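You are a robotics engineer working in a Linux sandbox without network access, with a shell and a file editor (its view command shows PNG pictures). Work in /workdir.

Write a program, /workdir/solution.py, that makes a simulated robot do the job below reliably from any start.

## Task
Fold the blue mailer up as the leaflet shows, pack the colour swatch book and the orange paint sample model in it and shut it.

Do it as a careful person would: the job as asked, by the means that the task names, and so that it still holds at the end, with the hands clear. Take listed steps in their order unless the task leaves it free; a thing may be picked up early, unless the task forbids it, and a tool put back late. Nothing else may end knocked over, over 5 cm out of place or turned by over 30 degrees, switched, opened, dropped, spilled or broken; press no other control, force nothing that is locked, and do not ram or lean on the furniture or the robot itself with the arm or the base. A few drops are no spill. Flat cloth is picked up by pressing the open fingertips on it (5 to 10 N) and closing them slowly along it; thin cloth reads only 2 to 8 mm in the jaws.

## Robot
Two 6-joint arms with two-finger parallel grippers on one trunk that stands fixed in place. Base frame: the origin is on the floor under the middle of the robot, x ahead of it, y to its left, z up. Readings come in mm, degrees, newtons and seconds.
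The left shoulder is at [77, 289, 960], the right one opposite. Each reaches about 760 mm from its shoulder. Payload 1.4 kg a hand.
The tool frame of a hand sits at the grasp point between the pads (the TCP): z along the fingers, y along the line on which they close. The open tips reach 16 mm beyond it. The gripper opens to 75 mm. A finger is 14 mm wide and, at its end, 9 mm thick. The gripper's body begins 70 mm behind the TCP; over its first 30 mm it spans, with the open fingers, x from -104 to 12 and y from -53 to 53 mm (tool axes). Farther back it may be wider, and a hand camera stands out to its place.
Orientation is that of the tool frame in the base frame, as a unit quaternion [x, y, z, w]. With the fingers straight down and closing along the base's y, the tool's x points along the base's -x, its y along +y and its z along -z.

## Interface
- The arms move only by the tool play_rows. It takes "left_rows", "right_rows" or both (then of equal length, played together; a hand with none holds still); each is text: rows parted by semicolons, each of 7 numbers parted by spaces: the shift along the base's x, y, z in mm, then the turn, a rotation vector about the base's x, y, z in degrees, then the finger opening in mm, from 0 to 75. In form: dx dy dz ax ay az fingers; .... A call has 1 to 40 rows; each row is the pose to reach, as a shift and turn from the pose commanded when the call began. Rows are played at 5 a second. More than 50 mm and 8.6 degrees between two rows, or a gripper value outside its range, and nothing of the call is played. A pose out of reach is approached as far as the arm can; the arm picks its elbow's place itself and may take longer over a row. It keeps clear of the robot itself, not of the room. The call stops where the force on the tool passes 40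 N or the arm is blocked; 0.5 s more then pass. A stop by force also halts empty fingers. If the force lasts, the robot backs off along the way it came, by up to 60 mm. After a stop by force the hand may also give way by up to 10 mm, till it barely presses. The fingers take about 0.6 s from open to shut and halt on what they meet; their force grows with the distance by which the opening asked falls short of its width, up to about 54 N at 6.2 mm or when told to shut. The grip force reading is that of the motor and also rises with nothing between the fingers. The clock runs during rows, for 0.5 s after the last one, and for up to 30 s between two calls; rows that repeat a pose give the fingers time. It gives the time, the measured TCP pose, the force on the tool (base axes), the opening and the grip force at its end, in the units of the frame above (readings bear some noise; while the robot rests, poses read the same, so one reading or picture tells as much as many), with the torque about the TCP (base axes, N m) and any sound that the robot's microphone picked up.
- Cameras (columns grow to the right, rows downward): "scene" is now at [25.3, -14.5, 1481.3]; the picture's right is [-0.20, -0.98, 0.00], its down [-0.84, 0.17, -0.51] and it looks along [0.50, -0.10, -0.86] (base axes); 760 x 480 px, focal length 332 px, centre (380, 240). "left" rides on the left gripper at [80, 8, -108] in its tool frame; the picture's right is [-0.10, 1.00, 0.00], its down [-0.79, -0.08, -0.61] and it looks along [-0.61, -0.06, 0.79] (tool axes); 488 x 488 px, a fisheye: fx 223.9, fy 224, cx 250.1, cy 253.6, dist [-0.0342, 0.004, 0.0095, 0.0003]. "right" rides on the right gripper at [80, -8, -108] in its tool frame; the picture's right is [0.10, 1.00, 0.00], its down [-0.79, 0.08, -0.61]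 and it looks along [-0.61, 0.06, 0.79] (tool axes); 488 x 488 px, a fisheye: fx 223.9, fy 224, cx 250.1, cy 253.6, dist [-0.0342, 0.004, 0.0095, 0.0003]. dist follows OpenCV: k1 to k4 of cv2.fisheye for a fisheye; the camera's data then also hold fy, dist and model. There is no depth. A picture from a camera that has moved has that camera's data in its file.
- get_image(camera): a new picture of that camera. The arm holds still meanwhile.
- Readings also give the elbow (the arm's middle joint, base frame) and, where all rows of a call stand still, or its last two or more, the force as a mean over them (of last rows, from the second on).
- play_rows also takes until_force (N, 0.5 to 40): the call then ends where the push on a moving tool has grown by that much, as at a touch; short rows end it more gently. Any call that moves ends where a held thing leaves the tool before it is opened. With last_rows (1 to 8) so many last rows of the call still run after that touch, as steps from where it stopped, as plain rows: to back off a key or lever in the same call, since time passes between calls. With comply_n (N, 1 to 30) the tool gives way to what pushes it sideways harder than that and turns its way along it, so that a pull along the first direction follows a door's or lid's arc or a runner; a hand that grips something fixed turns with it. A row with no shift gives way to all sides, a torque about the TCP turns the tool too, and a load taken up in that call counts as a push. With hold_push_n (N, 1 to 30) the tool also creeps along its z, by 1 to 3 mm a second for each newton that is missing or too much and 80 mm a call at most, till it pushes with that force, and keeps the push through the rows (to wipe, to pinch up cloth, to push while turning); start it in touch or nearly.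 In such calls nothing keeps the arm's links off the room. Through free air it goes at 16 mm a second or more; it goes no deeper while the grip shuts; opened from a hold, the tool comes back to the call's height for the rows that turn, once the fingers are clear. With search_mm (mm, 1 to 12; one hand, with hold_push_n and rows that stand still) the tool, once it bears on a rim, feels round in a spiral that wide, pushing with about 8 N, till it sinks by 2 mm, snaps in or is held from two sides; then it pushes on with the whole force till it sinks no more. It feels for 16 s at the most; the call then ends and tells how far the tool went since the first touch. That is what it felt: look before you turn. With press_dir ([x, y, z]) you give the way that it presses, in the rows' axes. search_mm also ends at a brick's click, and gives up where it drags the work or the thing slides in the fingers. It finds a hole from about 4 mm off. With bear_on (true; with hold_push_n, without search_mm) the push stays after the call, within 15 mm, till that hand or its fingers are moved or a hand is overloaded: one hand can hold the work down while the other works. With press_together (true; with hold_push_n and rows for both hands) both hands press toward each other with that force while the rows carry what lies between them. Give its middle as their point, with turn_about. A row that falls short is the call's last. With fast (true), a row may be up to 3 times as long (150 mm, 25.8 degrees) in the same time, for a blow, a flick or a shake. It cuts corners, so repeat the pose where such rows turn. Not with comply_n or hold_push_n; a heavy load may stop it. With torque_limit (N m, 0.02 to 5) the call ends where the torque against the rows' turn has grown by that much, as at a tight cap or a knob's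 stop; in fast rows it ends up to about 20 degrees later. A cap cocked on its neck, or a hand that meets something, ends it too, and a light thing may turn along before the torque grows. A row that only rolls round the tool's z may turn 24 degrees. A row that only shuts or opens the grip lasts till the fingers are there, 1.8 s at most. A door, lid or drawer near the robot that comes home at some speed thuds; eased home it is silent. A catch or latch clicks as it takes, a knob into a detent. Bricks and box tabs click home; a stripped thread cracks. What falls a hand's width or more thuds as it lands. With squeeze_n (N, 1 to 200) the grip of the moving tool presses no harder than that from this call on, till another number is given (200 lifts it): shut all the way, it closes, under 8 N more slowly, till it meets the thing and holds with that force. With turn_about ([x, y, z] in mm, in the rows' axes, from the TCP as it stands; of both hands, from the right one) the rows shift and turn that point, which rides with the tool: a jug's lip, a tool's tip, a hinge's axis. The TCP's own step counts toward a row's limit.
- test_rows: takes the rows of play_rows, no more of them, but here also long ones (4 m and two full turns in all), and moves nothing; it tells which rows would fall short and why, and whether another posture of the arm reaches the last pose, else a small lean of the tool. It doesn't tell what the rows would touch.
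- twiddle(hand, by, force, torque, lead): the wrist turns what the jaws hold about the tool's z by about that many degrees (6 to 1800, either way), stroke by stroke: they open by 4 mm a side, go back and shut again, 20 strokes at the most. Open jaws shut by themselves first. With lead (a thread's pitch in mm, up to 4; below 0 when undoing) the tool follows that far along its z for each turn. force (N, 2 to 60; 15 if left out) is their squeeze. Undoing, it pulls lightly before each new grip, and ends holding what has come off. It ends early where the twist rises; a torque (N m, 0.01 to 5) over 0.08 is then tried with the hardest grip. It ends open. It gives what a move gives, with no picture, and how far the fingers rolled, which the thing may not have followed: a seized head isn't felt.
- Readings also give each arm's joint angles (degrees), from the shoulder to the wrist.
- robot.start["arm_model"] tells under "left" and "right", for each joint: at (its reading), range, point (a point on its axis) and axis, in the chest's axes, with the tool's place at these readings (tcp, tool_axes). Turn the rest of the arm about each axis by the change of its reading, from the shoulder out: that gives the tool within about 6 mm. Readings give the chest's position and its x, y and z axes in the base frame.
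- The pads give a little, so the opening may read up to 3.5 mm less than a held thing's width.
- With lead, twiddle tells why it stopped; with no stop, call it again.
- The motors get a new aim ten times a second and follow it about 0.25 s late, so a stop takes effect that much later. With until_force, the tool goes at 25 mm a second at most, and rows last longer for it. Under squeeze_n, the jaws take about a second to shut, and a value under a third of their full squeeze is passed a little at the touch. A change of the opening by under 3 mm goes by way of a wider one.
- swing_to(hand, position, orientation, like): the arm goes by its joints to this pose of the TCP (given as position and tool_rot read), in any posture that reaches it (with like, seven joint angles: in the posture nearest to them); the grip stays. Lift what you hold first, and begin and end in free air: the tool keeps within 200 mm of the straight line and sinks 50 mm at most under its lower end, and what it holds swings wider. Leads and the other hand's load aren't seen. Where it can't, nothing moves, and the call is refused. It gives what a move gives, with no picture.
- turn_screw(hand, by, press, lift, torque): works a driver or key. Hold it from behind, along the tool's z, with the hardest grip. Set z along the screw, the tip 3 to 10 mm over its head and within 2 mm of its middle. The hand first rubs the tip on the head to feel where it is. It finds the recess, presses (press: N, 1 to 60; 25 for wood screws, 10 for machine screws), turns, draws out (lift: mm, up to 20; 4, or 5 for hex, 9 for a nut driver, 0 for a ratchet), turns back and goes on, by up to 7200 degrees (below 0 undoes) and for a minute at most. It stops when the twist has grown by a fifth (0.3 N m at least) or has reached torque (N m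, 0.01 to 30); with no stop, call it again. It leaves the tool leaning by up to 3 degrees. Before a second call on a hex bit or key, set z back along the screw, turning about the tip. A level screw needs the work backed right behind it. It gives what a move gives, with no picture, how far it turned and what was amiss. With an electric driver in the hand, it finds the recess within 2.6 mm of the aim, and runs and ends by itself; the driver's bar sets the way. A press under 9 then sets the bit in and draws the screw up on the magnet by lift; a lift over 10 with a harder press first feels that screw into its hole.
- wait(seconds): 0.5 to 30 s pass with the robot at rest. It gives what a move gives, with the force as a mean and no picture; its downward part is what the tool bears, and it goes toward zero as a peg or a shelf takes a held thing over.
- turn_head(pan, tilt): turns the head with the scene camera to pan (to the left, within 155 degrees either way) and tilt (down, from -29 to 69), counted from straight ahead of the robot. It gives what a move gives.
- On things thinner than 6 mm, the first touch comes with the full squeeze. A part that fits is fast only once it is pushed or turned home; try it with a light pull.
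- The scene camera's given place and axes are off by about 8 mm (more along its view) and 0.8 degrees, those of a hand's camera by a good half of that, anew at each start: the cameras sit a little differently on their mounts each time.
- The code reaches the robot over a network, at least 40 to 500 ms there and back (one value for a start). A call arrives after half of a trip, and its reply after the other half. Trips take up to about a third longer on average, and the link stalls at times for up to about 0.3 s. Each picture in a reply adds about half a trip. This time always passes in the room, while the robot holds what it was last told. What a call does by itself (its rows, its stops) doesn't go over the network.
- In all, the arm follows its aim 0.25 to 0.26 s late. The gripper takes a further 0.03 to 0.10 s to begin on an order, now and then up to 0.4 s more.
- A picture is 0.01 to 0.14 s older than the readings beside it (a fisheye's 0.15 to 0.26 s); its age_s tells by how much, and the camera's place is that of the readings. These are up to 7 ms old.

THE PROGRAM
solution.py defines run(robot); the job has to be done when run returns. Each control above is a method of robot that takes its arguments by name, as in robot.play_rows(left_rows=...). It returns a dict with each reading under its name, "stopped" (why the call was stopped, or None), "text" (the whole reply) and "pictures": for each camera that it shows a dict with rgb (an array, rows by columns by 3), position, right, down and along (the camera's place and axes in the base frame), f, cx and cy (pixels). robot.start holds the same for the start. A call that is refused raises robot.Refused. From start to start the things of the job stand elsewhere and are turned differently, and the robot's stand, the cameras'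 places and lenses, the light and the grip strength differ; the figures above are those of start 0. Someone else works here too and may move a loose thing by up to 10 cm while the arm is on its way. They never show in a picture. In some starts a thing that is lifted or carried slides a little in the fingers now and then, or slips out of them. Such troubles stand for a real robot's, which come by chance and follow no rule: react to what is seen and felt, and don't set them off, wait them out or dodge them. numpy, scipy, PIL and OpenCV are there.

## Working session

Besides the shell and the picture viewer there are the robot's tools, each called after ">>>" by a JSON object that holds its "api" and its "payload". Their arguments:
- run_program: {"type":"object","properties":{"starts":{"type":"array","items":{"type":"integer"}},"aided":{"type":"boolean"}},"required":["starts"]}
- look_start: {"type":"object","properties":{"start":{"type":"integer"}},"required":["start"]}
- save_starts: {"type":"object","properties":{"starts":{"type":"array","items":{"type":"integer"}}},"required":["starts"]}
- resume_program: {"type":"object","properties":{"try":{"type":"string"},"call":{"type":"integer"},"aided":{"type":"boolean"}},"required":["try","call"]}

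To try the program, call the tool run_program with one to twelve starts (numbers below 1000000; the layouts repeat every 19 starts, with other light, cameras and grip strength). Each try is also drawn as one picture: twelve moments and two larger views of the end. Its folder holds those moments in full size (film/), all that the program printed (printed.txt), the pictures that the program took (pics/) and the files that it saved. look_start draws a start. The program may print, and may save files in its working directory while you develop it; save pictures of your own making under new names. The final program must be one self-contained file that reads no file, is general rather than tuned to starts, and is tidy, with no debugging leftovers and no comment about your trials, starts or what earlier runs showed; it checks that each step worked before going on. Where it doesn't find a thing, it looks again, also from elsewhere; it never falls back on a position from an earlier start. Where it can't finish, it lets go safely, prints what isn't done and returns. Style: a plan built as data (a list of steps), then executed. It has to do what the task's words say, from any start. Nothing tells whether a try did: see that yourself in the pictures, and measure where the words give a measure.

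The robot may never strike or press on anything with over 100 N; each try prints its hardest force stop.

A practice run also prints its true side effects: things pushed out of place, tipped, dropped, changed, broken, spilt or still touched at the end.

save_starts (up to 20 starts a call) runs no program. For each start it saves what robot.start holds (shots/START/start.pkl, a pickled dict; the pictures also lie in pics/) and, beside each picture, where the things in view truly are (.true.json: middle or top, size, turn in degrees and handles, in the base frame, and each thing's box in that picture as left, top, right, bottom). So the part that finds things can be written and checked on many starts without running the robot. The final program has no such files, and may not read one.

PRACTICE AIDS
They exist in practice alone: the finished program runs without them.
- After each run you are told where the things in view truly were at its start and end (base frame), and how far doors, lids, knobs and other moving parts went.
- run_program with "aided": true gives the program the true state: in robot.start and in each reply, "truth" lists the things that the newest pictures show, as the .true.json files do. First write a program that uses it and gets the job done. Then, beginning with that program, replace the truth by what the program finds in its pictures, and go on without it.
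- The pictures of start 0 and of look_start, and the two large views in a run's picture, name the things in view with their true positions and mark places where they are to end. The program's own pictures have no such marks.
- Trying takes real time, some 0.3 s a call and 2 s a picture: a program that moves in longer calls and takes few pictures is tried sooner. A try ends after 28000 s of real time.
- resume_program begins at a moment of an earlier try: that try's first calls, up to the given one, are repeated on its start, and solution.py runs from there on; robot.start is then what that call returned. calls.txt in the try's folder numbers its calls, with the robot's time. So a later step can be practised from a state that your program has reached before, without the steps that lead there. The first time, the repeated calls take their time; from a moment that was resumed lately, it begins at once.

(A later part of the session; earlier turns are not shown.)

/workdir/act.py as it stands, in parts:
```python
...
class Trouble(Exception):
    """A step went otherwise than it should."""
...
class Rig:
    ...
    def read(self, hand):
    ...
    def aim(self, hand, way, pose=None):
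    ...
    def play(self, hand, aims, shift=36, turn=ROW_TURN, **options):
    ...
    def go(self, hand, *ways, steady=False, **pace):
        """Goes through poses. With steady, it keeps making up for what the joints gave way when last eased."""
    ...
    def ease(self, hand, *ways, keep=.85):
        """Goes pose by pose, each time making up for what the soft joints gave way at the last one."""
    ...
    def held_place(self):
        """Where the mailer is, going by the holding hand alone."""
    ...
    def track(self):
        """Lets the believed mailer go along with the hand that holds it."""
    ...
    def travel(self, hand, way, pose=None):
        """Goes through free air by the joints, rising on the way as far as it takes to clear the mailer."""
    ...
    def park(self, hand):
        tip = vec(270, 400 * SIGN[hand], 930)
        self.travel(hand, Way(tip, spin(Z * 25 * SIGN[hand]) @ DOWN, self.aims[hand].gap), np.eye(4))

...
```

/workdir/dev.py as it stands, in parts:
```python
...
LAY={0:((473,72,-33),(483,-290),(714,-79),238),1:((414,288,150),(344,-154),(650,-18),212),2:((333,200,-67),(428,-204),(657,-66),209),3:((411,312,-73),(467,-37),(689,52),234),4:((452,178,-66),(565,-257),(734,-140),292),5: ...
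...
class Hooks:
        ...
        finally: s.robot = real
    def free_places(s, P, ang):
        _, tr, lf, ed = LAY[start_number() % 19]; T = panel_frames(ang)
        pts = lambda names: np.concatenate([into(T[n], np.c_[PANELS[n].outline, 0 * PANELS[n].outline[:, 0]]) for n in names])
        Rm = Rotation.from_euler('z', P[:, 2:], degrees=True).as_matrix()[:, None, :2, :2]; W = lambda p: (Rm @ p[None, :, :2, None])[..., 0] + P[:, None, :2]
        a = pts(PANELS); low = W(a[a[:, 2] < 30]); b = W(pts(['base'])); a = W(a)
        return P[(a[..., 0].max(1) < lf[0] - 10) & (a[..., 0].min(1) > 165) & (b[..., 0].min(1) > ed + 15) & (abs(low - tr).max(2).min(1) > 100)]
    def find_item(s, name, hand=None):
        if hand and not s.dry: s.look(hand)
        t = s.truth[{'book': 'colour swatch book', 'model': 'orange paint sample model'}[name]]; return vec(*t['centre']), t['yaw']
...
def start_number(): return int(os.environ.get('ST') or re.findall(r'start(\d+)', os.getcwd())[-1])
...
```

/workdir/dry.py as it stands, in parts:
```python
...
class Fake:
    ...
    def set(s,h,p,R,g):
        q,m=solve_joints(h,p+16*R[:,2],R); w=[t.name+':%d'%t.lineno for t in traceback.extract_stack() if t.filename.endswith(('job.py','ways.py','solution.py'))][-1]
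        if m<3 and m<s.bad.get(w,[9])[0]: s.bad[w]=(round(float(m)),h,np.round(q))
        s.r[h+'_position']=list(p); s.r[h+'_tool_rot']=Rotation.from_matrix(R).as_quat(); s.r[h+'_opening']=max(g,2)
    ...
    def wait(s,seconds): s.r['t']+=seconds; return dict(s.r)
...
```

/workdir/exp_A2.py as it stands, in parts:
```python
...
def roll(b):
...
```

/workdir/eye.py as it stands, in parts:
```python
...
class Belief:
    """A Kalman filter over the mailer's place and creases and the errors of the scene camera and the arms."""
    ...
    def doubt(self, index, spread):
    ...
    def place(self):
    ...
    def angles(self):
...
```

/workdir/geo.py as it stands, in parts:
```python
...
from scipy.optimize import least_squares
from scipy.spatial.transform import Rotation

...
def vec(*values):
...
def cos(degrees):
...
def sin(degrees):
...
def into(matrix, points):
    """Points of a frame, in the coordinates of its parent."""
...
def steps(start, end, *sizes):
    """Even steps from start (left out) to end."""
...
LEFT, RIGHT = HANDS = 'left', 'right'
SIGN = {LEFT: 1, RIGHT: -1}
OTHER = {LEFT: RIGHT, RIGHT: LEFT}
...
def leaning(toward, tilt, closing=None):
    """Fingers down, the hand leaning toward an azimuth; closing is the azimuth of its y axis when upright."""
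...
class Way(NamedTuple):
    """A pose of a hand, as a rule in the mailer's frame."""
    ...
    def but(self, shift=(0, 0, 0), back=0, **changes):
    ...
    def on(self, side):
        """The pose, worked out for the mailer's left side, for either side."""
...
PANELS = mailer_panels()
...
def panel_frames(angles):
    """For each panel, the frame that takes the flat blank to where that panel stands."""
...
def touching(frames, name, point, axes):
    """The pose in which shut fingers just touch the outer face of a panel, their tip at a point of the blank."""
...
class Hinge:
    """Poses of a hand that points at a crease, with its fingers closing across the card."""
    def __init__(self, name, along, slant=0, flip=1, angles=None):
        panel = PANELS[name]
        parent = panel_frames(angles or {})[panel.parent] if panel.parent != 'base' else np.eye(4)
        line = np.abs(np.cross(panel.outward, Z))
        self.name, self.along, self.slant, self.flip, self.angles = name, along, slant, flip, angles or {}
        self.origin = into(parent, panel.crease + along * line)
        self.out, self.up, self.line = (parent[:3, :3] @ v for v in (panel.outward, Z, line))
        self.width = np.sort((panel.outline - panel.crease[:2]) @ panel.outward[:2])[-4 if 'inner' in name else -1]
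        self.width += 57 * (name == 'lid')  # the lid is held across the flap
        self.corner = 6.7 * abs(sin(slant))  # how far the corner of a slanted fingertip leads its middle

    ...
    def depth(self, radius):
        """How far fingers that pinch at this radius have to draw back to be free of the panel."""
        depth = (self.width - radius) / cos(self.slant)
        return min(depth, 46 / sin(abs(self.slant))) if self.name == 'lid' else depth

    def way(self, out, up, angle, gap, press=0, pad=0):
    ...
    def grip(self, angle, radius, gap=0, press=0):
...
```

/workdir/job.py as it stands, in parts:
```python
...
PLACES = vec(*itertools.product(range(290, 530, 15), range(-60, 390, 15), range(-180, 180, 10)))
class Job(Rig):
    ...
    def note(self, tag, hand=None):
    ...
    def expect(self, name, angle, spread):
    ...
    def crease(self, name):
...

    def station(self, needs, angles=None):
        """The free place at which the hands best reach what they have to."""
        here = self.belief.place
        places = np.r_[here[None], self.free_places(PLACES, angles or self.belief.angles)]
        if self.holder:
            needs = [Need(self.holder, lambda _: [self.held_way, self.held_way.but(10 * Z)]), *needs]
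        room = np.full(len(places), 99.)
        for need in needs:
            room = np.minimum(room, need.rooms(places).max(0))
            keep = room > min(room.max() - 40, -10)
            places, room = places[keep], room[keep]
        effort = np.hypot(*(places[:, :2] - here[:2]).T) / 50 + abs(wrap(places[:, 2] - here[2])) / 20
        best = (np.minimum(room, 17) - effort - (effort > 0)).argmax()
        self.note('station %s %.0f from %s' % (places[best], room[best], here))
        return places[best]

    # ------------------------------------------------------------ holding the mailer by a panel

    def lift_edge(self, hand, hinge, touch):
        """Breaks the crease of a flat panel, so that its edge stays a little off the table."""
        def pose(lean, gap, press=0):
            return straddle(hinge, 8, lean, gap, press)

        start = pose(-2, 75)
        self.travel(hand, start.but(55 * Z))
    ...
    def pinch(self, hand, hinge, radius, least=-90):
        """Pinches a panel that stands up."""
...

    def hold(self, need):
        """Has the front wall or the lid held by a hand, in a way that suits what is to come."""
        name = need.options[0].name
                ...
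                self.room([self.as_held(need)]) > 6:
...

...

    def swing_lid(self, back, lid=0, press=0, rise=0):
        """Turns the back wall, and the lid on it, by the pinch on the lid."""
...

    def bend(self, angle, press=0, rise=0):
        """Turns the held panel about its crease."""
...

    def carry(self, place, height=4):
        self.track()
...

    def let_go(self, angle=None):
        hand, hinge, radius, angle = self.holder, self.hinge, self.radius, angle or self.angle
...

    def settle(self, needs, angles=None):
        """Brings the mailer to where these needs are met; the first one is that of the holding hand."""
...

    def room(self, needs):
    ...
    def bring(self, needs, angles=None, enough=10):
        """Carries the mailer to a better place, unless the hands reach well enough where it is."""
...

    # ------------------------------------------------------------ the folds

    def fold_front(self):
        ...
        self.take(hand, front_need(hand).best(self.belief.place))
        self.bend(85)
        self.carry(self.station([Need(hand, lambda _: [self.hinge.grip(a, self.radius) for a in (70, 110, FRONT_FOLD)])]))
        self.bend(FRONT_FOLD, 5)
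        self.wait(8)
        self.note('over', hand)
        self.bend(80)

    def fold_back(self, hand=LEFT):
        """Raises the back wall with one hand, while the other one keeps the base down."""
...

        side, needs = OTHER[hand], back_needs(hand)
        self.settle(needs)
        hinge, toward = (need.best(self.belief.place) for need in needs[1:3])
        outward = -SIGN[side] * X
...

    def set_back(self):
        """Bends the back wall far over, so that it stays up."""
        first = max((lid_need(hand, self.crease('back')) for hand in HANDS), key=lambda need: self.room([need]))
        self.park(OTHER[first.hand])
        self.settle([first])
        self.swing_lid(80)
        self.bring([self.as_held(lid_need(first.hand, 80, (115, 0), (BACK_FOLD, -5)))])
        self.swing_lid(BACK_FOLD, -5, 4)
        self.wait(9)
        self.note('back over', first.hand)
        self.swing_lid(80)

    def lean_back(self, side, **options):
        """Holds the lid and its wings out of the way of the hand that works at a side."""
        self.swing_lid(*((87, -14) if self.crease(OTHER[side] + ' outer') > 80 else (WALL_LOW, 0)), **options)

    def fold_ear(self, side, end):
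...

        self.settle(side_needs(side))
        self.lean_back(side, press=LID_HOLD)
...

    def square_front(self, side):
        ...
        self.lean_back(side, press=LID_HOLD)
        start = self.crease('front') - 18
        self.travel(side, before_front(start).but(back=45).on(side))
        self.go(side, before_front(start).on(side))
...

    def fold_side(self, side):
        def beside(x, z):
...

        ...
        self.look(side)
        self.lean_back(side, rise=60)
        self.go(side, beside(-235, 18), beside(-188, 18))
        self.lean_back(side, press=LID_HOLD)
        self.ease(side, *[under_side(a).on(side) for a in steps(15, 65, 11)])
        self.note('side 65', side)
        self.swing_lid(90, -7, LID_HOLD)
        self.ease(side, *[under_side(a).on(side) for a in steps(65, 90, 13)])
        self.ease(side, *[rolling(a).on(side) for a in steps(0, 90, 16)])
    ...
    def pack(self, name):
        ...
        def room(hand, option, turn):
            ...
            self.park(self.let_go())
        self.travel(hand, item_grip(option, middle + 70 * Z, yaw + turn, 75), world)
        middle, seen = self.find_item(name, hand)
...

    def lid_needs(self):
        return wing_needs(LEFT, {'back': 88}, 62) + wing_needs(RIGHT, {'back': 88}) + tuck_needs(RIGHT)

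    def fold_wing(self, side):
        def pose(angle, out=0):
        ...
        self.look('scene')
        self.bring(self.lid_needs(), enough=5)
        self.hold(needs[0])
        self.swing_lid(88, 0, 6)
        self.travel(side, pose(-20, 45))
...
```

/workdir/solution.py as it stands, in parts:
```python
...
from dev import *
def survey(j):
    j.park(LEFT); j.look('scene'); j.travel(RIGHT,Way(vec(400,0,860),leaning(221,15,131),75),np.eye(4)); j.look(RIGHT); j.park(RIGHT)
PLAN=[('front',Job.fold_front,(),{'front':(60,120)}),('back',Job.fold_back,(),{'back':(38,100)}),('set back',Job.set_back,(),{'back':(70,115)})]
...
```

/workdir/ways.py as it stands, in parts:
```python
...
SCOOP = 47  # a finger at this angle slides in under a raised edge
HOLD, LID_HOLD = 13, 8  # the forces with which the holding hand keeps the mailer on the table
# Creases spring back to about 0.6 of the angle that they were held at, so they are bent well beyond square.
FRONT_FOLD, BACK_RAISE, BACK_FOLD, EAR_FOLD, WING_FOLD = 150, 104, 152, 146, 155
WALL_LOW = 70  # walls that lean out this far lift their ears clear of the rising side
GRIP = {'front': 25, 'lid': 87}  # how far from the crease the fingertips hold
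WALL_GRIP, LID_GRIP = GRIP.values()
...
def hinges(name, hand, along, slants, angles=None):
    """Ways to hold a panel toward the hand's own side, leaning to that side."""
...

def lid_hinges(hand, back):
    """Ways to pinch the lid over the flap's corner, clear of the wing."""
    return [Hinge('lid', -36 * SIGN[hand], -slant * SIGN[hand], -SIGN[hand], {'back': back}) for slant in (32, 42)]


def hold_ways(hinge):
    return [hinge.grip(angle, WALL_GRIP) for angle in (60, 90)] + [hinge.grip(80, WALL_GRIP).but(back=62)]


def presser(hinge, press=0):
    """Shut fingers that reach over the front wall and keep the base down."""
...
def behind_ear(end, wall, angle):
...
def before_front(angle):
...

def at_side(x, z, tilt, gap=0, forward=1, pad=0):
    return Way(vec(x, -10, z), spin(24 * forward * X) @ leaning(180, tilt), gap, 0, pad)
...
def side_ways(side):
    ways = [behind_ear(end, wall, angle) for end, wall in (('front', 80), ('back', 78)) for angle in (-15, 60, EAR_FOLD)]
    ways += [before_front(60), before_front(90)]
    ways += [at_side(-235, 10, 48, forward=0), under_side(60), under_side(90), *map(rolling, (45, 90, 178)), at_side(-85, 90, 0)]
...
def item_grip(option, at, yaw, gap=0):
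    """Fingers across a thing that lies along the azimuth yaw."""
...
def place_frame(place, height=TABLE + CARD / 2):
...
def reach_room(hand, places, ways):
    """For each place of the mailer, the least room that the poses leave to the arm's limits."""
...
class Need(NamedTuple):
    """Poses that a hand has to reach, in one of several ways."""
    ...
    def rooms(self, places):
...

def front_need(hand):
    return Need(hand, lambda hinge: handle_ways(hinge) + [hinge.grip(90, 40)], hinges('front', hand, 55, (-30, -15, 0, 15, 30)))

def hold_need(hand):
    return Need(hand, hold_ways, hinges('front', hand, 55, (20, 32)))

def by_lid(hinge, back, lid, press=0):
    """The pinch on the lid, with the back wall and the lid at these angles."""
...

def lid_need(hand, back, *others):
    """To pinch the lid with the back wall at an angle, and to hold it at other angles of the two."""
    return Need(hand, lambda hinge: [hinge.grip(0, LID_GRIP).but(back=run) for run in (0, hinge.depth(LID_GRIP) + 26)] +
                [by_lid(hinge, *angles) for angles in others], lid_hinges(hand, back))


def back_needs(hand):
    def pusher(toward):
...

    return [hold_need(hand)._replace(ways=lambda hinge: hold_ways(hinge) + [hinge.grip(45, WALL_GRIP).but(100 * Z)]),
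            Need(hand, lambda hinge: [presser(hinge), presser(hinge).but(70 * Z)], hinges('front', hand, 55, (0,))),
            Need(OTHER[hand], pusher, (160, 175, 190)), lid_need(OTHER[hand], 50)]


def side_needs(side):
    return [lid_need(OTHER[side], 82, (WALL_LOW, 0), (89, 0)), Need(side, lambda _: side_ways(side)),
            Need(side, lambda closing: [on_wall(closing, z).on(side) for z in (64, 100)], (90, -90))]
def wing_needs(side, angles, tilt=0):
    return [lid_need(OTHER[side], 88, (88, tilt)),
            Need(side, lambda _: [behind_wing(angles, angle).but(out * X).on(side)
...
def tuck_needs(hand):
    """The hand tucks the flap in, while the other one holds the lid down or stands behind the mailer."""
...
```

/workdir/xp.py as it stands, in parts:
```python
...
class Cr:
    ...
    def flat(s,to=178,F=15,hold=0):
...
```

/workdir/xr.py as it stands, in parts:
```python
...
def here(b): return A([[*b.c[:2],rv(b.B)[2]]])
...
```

```bash
cd /workdir && cat > st5.py <<'E'
from job import *
np.set_printoptions(precision=0,suppress=True,linewidth=200)
def show(name,needs,yaws=range(-150,-30,10)):
    R=np.array([n.rooms(PLACES).max(0) for n in needs]); room=R.min(0); print(name)
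    for yaw in yaws:
        k=np.flatnonzero(PLACES[:,2]==yaw); b=k[room[k].argmax()]; g=PLACES[k][room[k]>8]
        if room[b]>3: print('  ',PLACES[b],R[:,b],len(g),(g.min(0)[:2],g.max(0)[:2]) if len(g) else '')
if __name__=='__main__':
    show('L',side_needs(LEFT)); show('L hold only',side_needs(LEFT)[:1]); show('L work only',side_needs(LEFT)[1:])
E
python3 st5.py
```

```text
L
   [ 410.  -60. -100.] [10.  8. 43.] 0 
L hold only
   [ 470.  -60. -150.] [54.] 363 (array([290., -60.]), array([515., 315.]))
   [ 425.  -45. -140.] [53.] 373 (array([290., -60.]), array([515., 330.]))
   [ 395.    0. -130.] [51.] 354 (array([290., -60.]), array([515., 330.]))
   [ 365.   15. -120.] [48.] 286 (array([290., -60.]), array([485., 330.]))
   [ 320.   30. -110.] [47.] 205 (array([290., -60.]), array([455., 300.]))
   [ 290.   45. -100.] [42.] 131 (array([290., -60.]), array([410., 240.]))
   [290.  45. -90.] [31.] 66 (array([290., -60.]), array([365., 165.]))
   [290.  45. -80.] [16.] 15 (array([290., -45.]), array([305.,  90.]))
L work only
   [ 410.  -60. -100.] [ 8. 43.] 0 
   [455. -30. -90.] [16. 40.] 40 (array([425., -60.]), array([470., 150.]))
   [485.  30. -80.] [25. 42.] 94 (array([440., -60.]), array([515., 225.]))
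   [515. 120. -70.] [24. 45.] 67 (array([470., -15.]), array([515., 270.]))
   [515. 180. -60.] [19. 49.] 44 (array([485., 105.]), array([515., 330.]))
   [515. 225. -50.] [14. 50.] 26 (array([500., 195.]), array([515., 375.]))
```

```bash
cd /workdir && cat > st6.py <<'E'
from st5 import *
def n(sl,al,fl): return Need(RIGHT,lambda hg:[hg.grip(0,85).but(back=r) for r in (0,100)]+[by_lid(hg,*a) for a in ((70,0),(89,0),(87,-14))]+[by_lid(hg,70,0).but(60*Z)],[Hinge('lid',al,sl,fl,{'back':80})])
for p in ((440,100,-90),(455,60,-90),(485,100,-80),(470,200,-80),(425,60,-100),(440,150,-100)):
    print(p,[(sl,fl,round(n(sl,36 if sl<45 else 56,fl).rooms(vec(p)).max())) for sl in (15,42,55,65,75,85) for fl in (1,-1) if n(sl,36 if sl<45 else 56,fl).rooms(vec(p)).max()>-5])
W=side_ways(LEFT)
for p in ((440,100,-90),(440,150,-100),(440,150,-110),(410,150,-90),(410,200,-100)):
    print(p,vec(*[reach_room(LEFT,vec(p),[w])[0] for w in W]))
E
python3 st6.py
```

```text
(440, 100, -90) [(75, 1, 14), (85, 1, 7)]
(455, 60, -90) [(75, 1, 7), (85, 1, 3)]
(485, 100, -80) []
(470, 200, -80) []
(425, 60, -100) [(55, 1, 11), (65, 1, 25), (75, 1, 17), (85, 1, 10)]
(440, 150, -100) [(65, 1, 16), (75, 1, 25), (85, 1, 22)]
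(440, 100, -90) [25. 41. 39. 14. 40. 47. 15. 23. 20. 52. 47. 46. 43. 43. 45.]
(440, 150, -100) [ 38.  40.  41. -64.  20.  41.  20.  31. -52.  34.  54.  53.  49.  49.  51.]
(440, 150, -110) [  22.   23.   40. -134.  -16.   35.   27.   38. -141.   19.   47.   53.   56.   58.   55.]
(410, 150, -90) [13. 34. 27. 20. 40. 44.  3. 15. 14. 41. 35. 34. 31. 31. 34.]
(410, 200, -100) [ 28.  34.  35. -43.  20.  40.   8.  19. -52.  29.  45.  42.  37.  37.  40.]
```

```bash
cd /workdir && python3 - <<'E'
import re
def sub(s,a,b,n=1):
    assert a in s,a
    return s.replace(a,b) if n==0 else s.replace(a,b,n)
s=open('geo.py').read()
s=sub(s,"""        depth = (self.width - radius) / cos(self.slant)
        return min(depth, 46 / sin(abs(self.slant))) if self.name == 'lid' else depth
""","""        if self.name == 'lid':  # the fingers come in over the flap's corner or over a wing
            return ((72 if abs(self.slant) < 50 else 120) + 10 - abs(self.along)) / sin(abs(self.slant))
        return (self.width - radius) / cos(self.slant)
""")
s=sub(s,"        self.width += 57 * (name == 'lid')  # the lid is held across the flap\n","")
open('geo.py','w').write(s)
s=open('ways.py').read()
s=sub(s,"def lid_hinges(hand, back):","def lid_hinges(hand, back, flat=True):")
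s=sub(s,"""    return [Hinge('lid', -36 * SIGN[hand], -slant * SIGN[hand], -SIGN[hand], {'back': back}) for slant in (32, 42)]""",
"""    return [Hinge('lid', -along * SIGN[hand], -slant * SIGN[hand], -SIGN[hand], {'back': back})
            for along, slant in ((36, 32), (36, 42), (54, 64), (54, 75))[:4 if flat else 2]]""")
s=sub(s,"def lid_need(hand, back, *others):","def lid_need(hand, back, *others, flat=True):")
s=sub(s,"lid_hinges(hand, back))","lid_hinges(hand, back, flat))")
s=sub(s,"lid_need(OTHER[side], 88, (88, tilt))","lid_need(OTHER[side], 88, (88, tilt), flat=False)")
s=sub(s,"HOLD, LID_HOLD = 13, 8","HOLD, LID_HOLD = 13, 11")
s=sub(s,"def side_needs(side):\n    return [lid_need(OTHER[side], 82, (WALL_LOW, 0), (89, 0)),","VARIANT = {}\ndef side_needs(side):\n    return [lid_need(OTHER[side], 82, (WALL_LOW, 0), (89, 0)) if VARIANT[side] == 'lid' else hold_need(OTHER[side]),")
s=sub(s,"def at_side(","""def behind_back(angle):
    return touching(panel_frames({'back': angle}), 'left wing', (-95, 165), leaning(178, 50))


def at_side(""")
s=sub(s,"ways += [before_front(60), before_front(90)]","ways += [before_front(60), before_front(90)] if VARIANT[side] == 'lid' else [behind_back(66).but(-45 * X)] * (side == LEFT)")
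open('ways.py','w').write(s)
s=open('job.py').read()
s=sub(s,"""        self.swing_lid(*((87, -14) if self.crease(OTHER[side] + ' outer') > 80 else (WALL_LOW, 0)), **options)
""","""        firm = self.crease(OTHER[side] + ' outer') > 80
        if self.hinge.name == 'front':
            return self.bend(88 if firm or not low else low, **options)
        self.swing_lid(*((87, -14) if firm else (WALL_LOW, 0)), **options)
""")
s=sub(s,"def lean_back(self, side, **options):","def lean_back(self, side, low=0, **options):")
s=sub(s,"self.lean_back(side, rise=60)","self.lean_back(side, 70, rise=65)")
s=sub(s,"""beside(-188, 18))
        self.lean_back(side, press=LID_HOLD)""","""beside(-188, 18))
        self.lean_back(side, 76, press=LID_HOLD)""")
s=sub(s,"        self.swing_lid(90, -7, LID_HOLD)\n","        self.swing_lid(90, -7, LID_HOLD) if self.hinge.name == 'lid' else self.bend(89, HOLD)\n")
s=sub(s,"""        start = self.crease('front') - 18
""","""        if self.hinge.name == 'front':
            start = self.crease('back') - 9
            self.travel(side, behind_back(start).but(-55 * X).on(side))
            self.go(side, behind_back(start).on(side))
            self.ease(side, *[behind_back(angle).on(side) for angle in steps(start, 94, 8)])
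            self.wait(6)
            self.note('back pushed', side)
            self.go(side, behind_back(72).on(side), behind_back(72).but(-55 * X).on(side), shift=8)
            return self.expect('back', 80, 3)
        start = self.crease('front') - 18
""")
s=sub(s,"""        self.settle([first])
""","""        self.settle([first])
""")
s=sub(s,"first = max((lid_need(hand, self.crease('back')) for","first = max((lid_need(hand, self.crease('back'), flat=False) for")
open('job.py','w').write(s)
s=open('ways.py').read()
s=sub(s,"lid_need(OTHER[hand], 50)","lid_need(OTHER[hand], 50, flat=False)")
open('ways.py','w').write(s)
s=open('solution.py').read()
s=sub(s,"    survey(j)\n","    VARIANT.update(left='lid' if start_number() in (61,24) else 'front',right='front'); survey(j)\n")
open('solution.py','w').write(s)
E
time V=1 python3 dry.py 61 19 24 29
```

```text
  station [440. 165. -20.] 19 from [452. 178. -66.]
  station [ 410.   75. -130.] 17 from [440. 165. -20.]
  station [ 500.   75. -130.] 18 from [ 409.9   75.  -130. ]
  station [ 410.   45. -100.] 8 from [ 500.   75. -130.]
  station [ 410.    44.9 -100. ] 8 from [ 410.    44.9 -100. ]
FAILED Trouble("a pose is out of the left arm's reach") ['main:77', 'whole:14', 'fold_ear:298', 'travel:165', 'command:18', 'command:94']
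61 dry 71 calls 202 s
  station [473.  72. -33.] 28 from [473.  72. -33.]
  station [ 365.   75. -120.] 21 from [473.  72. -33.]
  station [ 500.   75. -130.] 18 from [ 365.    75.  -119.9]
  station [395.  75. -90.] 7 from [ 500.   75. -130.]
  station [485.  75. -70.] 20 from [395.1  75.  -90.1]
  station [ 485.   75. -100.] 22 from [485.2  75.1 -70.1]
  station [440.   0. -90.] 13 from [ 485.1   75.  -100. ]
   let_go:208 -1 right [ 23.  55.  30.  84.  48. -59.]
19 dry 337 calls 804 s
  station [410. 210. 160.] 17 from [ 428.  197. -106.]
  station [ 410.  210. -140.] 18 from [410. 210. 160.]
  station [ 485.  120. -140.] 17 from [ 409.8  210.1 -140.1]
  station [ 410.   60. -100.] 7 from [ 485.  120. -140.]
  station [ 409.9   60.  -100. ] 7 from [ 409.9   60.  -100. ]
FAILED Trouble("a pose is out of the left arm's reach") ['main:77', 'whole:14', 'fold_ear:298', 'travel:165', 'command:18', 'command:94']
24 dry 71 calls 195 s
  station [ 440.  195. -170.] 20 from [ 439.  159. -115.]
  station [ 425.  180. -140.] 17 from [ 440.  195. -170.]
  station [ 485.  120. -140.] 17 from [ 425.   179.9 -139.9]
  station [380. 135. -90.] 0 from [ 485.  120. -140.]
FAILED Trouble("a pose is out of the right arm's reach") ['main:77', 'whole:14', 'fold_ear:296', 'settle:217', 'hold:163', 'let_go:208', 'go:121', 'command:18', 'command:94']
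29 dry 67 calls 185 s
real	0m35.555s
user	0m34.387s
sys	0m1.250s
```

```bash
cd /workdir && python3 - <<'E'
import re
def sub(s,a,b,n=1):
    assert a in s,a
    return s.replace(a,b) if n==0 else s.replace(a,b,n)
s=open('geo.py').read()
s=sub(s,"from scipy.spatial.transform","from scipy.sparse import coo_matrix\nfrom scipy.sparse.csgraph import dijkstra\nfrom scipy.spatial.transform")
open('geo.py','w').write(s)

s=open('ways.py').read()
s=sub(s,"def front_need(hand):",'''class Grip(NamedTuple):
    """A pinch by which a hand can carry the mailer."""
    hand: str
    hinge: Hinge
    angle: float
    radius: float

    @property
    def way(self):
        return self.hinge.grip(self.angle, self.radius)

    @property
    def entry(self):
        return self.way.but(back=self.hinge.depth(self.radius) + 26)


def plan_move(here, grips, held, hold, needs, crowding):
    """The cheapest way to a place at which the needs are met, by carrying the mailer and changing grip.

    held is the number of the present grip and hold the need of the grip to end with; either may be None.
    Gives the way as pairs of a grip's number (or None) and a place, and the room left at its end.
    """
    spans = [here[k] + 15 * np.arange(min(-((here[k] - low) // 15), 0), max((high - here[k]) // 15, 0) + 1)
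             for k, (low, high) in enumerate(((290, 545), (-75, 380)))] + [here[2] + np.arange(0, 360, 10)]
    places = np.stack(np.meshgrid(*spans, indexing='ij'), -1)
    cells, places = np.arange(places[..., 0].size).reshape(places.shape[:3]), places.reshape(-1, 3)
    start, crowded, count = abs(places - here).sum(1).argmin(), crowding(places), len(places)
    usable = np.flatnonzero(crowded < crowded[start] + 45)
    links = [(cells[:-1], cells[1:], .3), (cells[:, :-1], cells[:, 1:], .3), (cells, np.roll(cells, 1, 2), .5)]

    def spread(rooms, chosen):
        full = np.full(count, -99.)
        full[chosen] = rooms
        return full

    work, chosen = np.full(count, 99.), usable
    for need in needs:
        work = np.minimum(work, spread(need.rooms(places[chosen]).max(0), chosen))
        chosen = np.flatnonzero(work >= min(work.max(), 10) - 30)
    rooms, edges = np.full((len(grips) + 1, count), -99.), []
    rooms[-1] = -99 if hold else work
    for number, grip in enumerate(grips):
        carrying = spread(reach_room(grip.hand, places[usable], [grip.way]), usable)
        carrying[start] = max(carrying[start], 1.1) if number == held else carrying[start]
        strain, able = .15 * np.maximum(10 - carrying, 0) + .04 * crowded, np.flatnonzero(carrying > 1)
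        for a, b, cost in links:
            a, b = (ends[(carrying[a] > 1) & (carrying[b] > 1)] for ends in (a, b))
            edges.append((a + number * count, b + number * count, cost + (strain[a] + strain[b]) / 2))
        entering = np.minimum(reach_room(grip.hand, places[able], [grip.entry]), carrying[able])
        doors = able[entering > -1]
        edges.append((doors + number * count, doors + len(grips) * count, 5 + np.maximum(8 - entering[entering > -1], 0)))
        if hold and (hold.hand, hold.options[0].name) == (grip.hand, grip.hinge.name):
            holding = reach_room(grip.hand, places[chosen], hold.ways(grip.hinge))
            rooms[number] = np.minimum(work, spread(holding, chosen))
    a, b, cost = map(np.concatenate, zip(*edges))
    effort, before = dijkstra(coo_matrix((cost, (a, b)), (rooms.size, rooms.size)), directed=False,
                              indices=start + count * (len(grips) if held is None else held), return_predecessors=True)
    route = [(effort + (np.maximum(15 - rooms, 0) + 3 * np.maximum(6 - rooms, 0) + .4 * crowded).ravel()).argmin()]
    while before[route[0]] >= 0:
        route.insert(0, before[route[0]])
    return [(node // count if node // count < len(grips) else None, places[node % count]) for node in route], rooms.flat[route[-1]]


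def front_need(hand):''')
s=sub(s,"""def hold_ways(hinge):
    return [hinge.grip(angle, WALL_GRIP) for angle in (60, 90)] + [hinge.grip(80, WALL_GRIP).but(back=62)]


""","")
s=sub(s,"""def hold_need(hand):
    return Need(hand, hold_ways, hinges('front', hand, 55, (20, 32)))""","""def wall_need(hand, *angles, rise=0):
    \"\"\"To hold the front wall at these angles, and to lift the mailer at the first one.\"\"\"
    return Need(hand, lambda hinge: [hinge.grip(angle, WALL_GRIP) for angle in angles] +
                [hinge.grip(angles[0], WALL_GRIP).but(rise * Z)], hinges('front', hand, 55, (20, 32)))""")
a=s.index("def lid_need("); b=s.index("def back_needs")
s=s[:a]+'''def lid_need(hand, *angles, flat=True):
    """To hold the lid with the back wall and the lid at these pairs of angles."""
    return Need(hand, lambda hinge: [by_lid(hinge, *pair) for pair in angles], lid_hinges(hand, 88, flat))


'''+s[b:]
s=sub(s,"hold_need(hand)._replace(ways=lambda hinge: hold_ways(hinge) + [hinge.grip(45, WALL_GRIP).but(100 * Z)]),","wall_need(hand, 45, WALL_LOW, rise=100),")
s=sub(s,", lid_need(OTHER[hand], 50, flat=False)]",",\n            Need(OTHER[hand], lambda hinge: [Grip('', hinge, 0, LID_GRIP).entry], lid_hinges(OTHER[hand], 50))]")
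s=sub(s,"lid_need(OTHER[side], 82, (WALL_LOW, 0), (89, 0)) if VARIANT[side] == 'lid' else hold_need(OTHER[side])","lid_need(OTHER[side], (WALL_LOW, 0), (89, 0)) if VARIANT[side] == 'lid' else wall_need(OTHER[side], WALL_LOW, 89, rise=65)")
s=sub(s,"lid_need(OTHER[side], 88, (88, tilt), flat=False)","lid_need(OTHER[side], (88, 0), (88, tilt), flat=False)")
s=sub(s,"    ways += [before_front(60)","    ways += [behind_ear('back', 74, -15).but(vec(-35, 0, 25))]\n    ways += [before_front(60)")
open('ways.py','w').write(s)

s=open('job.py').read()
s=re.sub(r"PLACES = .*\n","",s)
a=s.index("    def station(self"); b=s.index("    # ------------------------------------------------------------ holding the mailer by a panel")
s=s[:a]+'''    def grips(self):
        """The pinches by which the mailer can be carried as it is now."""
        front, back, lid = (self.crease(name) for name in ('front', 'back', 'lid'))
        grips = [Grip(self.holder, self.hinge, self.angle, self.radius)] if self.holder else []
        for hand in HANDS:
            if lid < 55:
                grips += [Grip(hand, hinge, max(front, SCOOP), WALL_GRIP) for hinge in wall_need(hand, 0).options]
            if back > 38:
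                grips += [Grip(hand, hinge, lid, LID_GRIP) for hinge in lid_hinges(hand, back, self.crease(hand + ' wing') < 20)]
        return grips

    def room(self, needs):
        return min((need.rooms(self.belief.place[None]).max() for need in needs), default=99)

    def settle(self, hold, *needs, deep=True):
        """Brings the mailer to where these needs are met, and has it held as asked or not at all."""
        for _ in range(5):
            self.track()
            grips, held = self.grips(), 0 if self.holder else None
            shallow = bool(deep and hold and self.holder and self.radius > GRIP[self.hinge.name] + 1)
            if hold and (hold.hand, hold.options[0].name) == (self.holder, self.hinge.name) and not shallow and \\
                    self.room([hold._replace(options=[self.hinge]), *needs]) > 10:
                return
            route, room = plan_move(self.belief.place, grips, held, hold, needs, self.crowding, shallow)
            self.note('station %s %.0f %s' % (route[-1][1], room, [k for k, _ in itertools.groupby(n for n, _ in route)]))
            if room < -4:
                raise Trouble('there is no place at which the hands reach the work')
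            carried = [place for _, place in itertools.takewhile(lambda stop: stop[0] == held, route)]
            if len(carried) > 1:
                self.park(OTHER[self.holder])
                self.carry(carried)
            route = route[len(carried):]
            if route and self.holder:
                self.let_go()
                route = route[1:]
            if not route:
                return
            grip = grips[route[0][0]]
            self.park(OTHER[grip.hand])
            self.pinch(grip.hand, grip.hinge, grip.radius, SCOOP if grip.hinge.name == 'front' else -90)
        raise Trouble('the mailer does not come to its place')

'''+s[b:]
a=s.index("    def hold(self"); b=s.index("    def swing_lid(")
s=s[:a]+s[b:]
a=s.index("    def carry(self"); b=s.index("    def let_go(")
s=s[:a]+'''    def carry(self, places):
        places = vec(*places[:1] * 2, *places, *places[-1:] * 2)
        places[:, 2] = np.unwrap(places[:, 2], period=360)
        places = (places[:-2] + places[1:-1] + places[2:]) / 3 - places[0] + self.held_place()
        poses = [place_frame(place, self.belief.mean[Belief.HEIGHT]) for place in places]
        self.play(self.holder, [self.aim(self.holder, self.held_way.but(4 * Z), pose) for pose in poses] +
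                  [self.aim(self.holder, self.held_way, poses[-1])] * 2)
        self.track()
        self.belief.doubt(Belief.PLACE, vec(4, 4, 2))

'''+s[b:]
a=s.index("    def settle(self, needs, angles"); b=s.index("    # ------------------------------------------------------------ the folds")
s=s[:a]+s[b:]
s=sub(s,"""        self.bend(85)
        self.carry(self.station([Need(hand, lambda _: [self.hinge.grip(a, self.radius) for a in (70, 110, FRONT_FOLD)])]))
""","""        self.bend(80)
        self.settle(wall_need(hand, 70, 110, FRONT_FOLD + 3), deep=False)
""")
s=sub(s,"        self.settle(needs)\n","        self.settle(*needs)\n")
a=s.index("        first = max((lid_need"); b=s.index("        self.swing_lid(BACK_FOLD")
s=s[:a]+"""        self.settle(lid_need(hand, (60, 0), (80, 0)))
        self.swing_lid(80)
        self.settle(lid_need(hand, (80, 0), (115, 0), (BACK_FOLD, -5)))
"""+s[b:]
s=sub(s,"def set_back(self):","def set_back(self, hand=RIGHT):")
s=sub(s,"self.note('back over', first.hand)","self.note('back over', hand)")
s=sub(s,"self.settle(side_needs(side))","self.settle(*side_needs(side))",0)
a=s.index("        if self.holder:\n            self.park(OTHER[self.holder])\n        self.bring([room("); b=s.index("        self.travel(hand, item_grip(option, middle + 70")
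s=s[:a]+"        self.settle(None, room(hand, option, turn)[1])\n        self.park(OTHER[hand])\n"+s[b:]
a=s.index("    def lid_needs"); b=s.index("    def fold_wing")
s=s[:a]+s[b:]
s=sub(s,"""        self.bring(self.lid_needs(), enough=5)
        self.hold(needs[0])
""","""        self.settle(*needs, *tuck_needs(RIGHT) * (side == LEFT))
""")
open('job.py','w').write(s)

s=open('ways.py').read()
s=sub(s,"def plan_move(here, grips, held, hold, needs, crowding):","def plan_move(here, grips, held, hold, needs, crowding, renew):")
s=sub(s,"either may be None.\n","either may be None.\n    With renew, the present grip will not do for that.\n")
s=sub(s,"(grip.hand, grip.hinge.name):","(grip.hand, grip.hinge.name) and not (renew and number == held):")
open('ways.py','w').write(s)

s=open('act.py').read()
s=sub(s,"""        self.travel(hand, Way(tip,""","""        if np.linalg.norm(self.aims[hand].tip - tip) > 45:
            self.travel(hand, Way(tip,""")
open('act.py','w').write(s)

s=open('dev.py').read()
a=s.index("    def free_places"); b=s.index("    def find_item")
s=s[:a]+'''    def crowding(s, P):
        _, tr, lf, ed = LAY[start_number() % 19]; T = panel_frames(s.belief.angles)
        pts = lambda names: np.concatenate([into(T[n], np.c_[PANELS[n].outline, 0 * PANELS[n].outline[:, 0]]) for n in names])
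        Rm = Rotation.from_euler('z', P[:, 2:], degrees=True).as_matrix()[:, None, :2, :2]; W = lambda p: (Rm @ p[None, :, :2, None])[..., 0] + P[:, None, :2]
        a = pts(PANELS); low = W(a[a[:, 2] < 30]); b = W(pts(['base'])); a = W(a); up = lambda v: np.maximum(v, 0)
        return up(a[..., 0].max(1) - lf[0] + 10) + up(165 - a[..., 0].min(1)) + up(ed + 5 - b[..., 0].min(1)) + up(100 - abs(low - tr).max(2).min(1))
'''+s[b:]
open('dev.py','w').write(s)
E
time V=1 python3 dry.py 61 19 24 29
```

```text
  station [452. 178. -16.] 22 [np.int32(0)]
  station [436.9 178.  244. ] 16 [np.int32(0), None, np.int64(2)]
  station [ 436.9  177.9 -115.9] 35 [None, np.int64(14)]
  station [ 541.9  177.9 -115.9] 19 [np.int32(0)]
  station [421.9  12.9 -95.9] 11 [np.int32(0)]
  station [436.9  12.7 -95.9] 16 [np.int32(0), None, np.int64(1)]
  station [437.   12.6 -96. ] 21 [np.int32(0), None]
  station [437.1  12.6 -96. ] 19 [None]
  station [437.1  12.6 -96. ] 24 [None, np.int32(11), None, np.int32(6)]
  station [437.1  12.6 -96. ] 24 [np.int32(0), None, np.int32(7)]
  station [437.3  12.6 263.9] 24 [np.int32(0)]
  station [437.3  12.6 -86.2] 16 [np.int32(0), None, np.int32(14)]
   square_front:312 1 left [ 23.   8. 162. -30.  78.  77.]
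   square_front:317 1 left [ 23.   8. 162. -30.  78.  77.]
61 dry 338 calls 806 s
  station [427.9  72.  247. ] 18 [np.int32(0), None, np.int64(2)]
  station [ 427.8   72.  -112.9] 30 [None, np.int64(14)]
  station [ 532.8  102.  -112.9] 15 [np.int32(0)]
  station [472.8 102.  -72.9] 16 [np.int32(0), None, np.int32(10)]
  station [472.8 102.  -72.9] 16 [np.int32(0)]
  station [457.9 102.1 267. ] 20 [np.int32(0), None, np.int64(1)]
  station [442.9 102.1 -93. ] 16 [np.int32(0), None]
  station [442.9 102.  -92.9] 14 [None]
  station [442.9 102.  -92.9] 20 [None, np.int32(15), None, np.int32(5)]
  station [442.9 102.  -92.9] 20 [np.int32(0), None, np.int32(6)]
  station [442.9 102.1 267.1] 20 [np.int32(0)]
  station [442.9 -18.  -82.8] 15 [np.int32(0), None, np.int32(14)]
19 dry 343 calls 836 s
  station [412.9 227.  164. ] 16 [np.int32(0)]
  station [412.9 227.  214. ] 18 [np.int32(0), None, np.int64(2)]
  station [ 412.8  227.1 -146.1] 19 [None, np.int64(12)]
  station [ 472.7   92.1 -136. ] 16 [np.int32(0)]
  station [427.7  92.1 -86. ] 9 [np.int32(0), None, np.int32(16)]
  station [427.7  92.1 -86. ] 9 [np.int32(0)]
  station [427.7  92.1 -86. ] 9 [np.int64(0)]
  station [427.7  92.1 -86. ] 9 [np.int64(0)]
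  station [427.7  92.1 -86. ] 9 [np.int64(0)]
  station [427.7  92.1 -86. ] 15 [np.int32(0), None, np.int64(1)]
  station [427.4  92.1 -86.1] 20 [np.int32(0), None]
  station [427.4  92.1 -86.1] 19 [None]
  station [412.4  92.1 -86.1] 16 [None, np.int32(11), None, np.int32(5)]
  station [412.3  92.1 -86.1] 16 [np.int32(0), None, np.int32(6)]
  station [412.3  92.  273.9] 16 [np.int32(0)]
  station [442.2  17.  -86.1] 16 [np.int32(0), None, np.int32(14)]
   square_front:312 -1 left [ 13.   0. 170. -31.  78.  76.]
   square_front:313 2 left [ 14.  11. 168. -40.  79.  77.]
   square_front:317 -1 left [ 13.   3. 170. -34.  78.  76.]
24 dry 341 calls 797 s
  station [439. 204. 195.] 16 [np.int32(0)]
  station [ 423.9  204.  -145. ] 24 [np.int32(0), None, np.int64(2)]
  station [ 423.9  203.9 -145. ] 22 [None, np.int64(12)]
  station [ 483.9   98.9 -135. ] 18 [np.int32(0)]
  station [453.9 128.9 -75.1] 12 [np.int32(0), None, np.int32(10)]
  station [454.  128.9 -75.1] 12 [np.int32(0)]
  station [439.1 128.9 264.7] 18 [np.int32(0), None, np.int64(1)]
  station [423.8 129.  -95.5] 16 [np.int32(0), None]
  station [423.7 128.9 -95.5] 14 [None]
  station [408.7 128.9 -85.5] 17 [None, np.int32(15), None, np.int64(5)]
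  station [408.7 128.9 -85.6] 17 [np.int32(0), None, np.int64(6)]
  station [438.5  23.9 -85.7] 16 [np.int32(0), None, np.int32(14)]
   pinch:154 1 left [-10.  54.  54.  87.  73.  21.]
29 dry 342 calls 815 s
real	2m0.332s
user	1m55.066s
sys	0m4.798s
```

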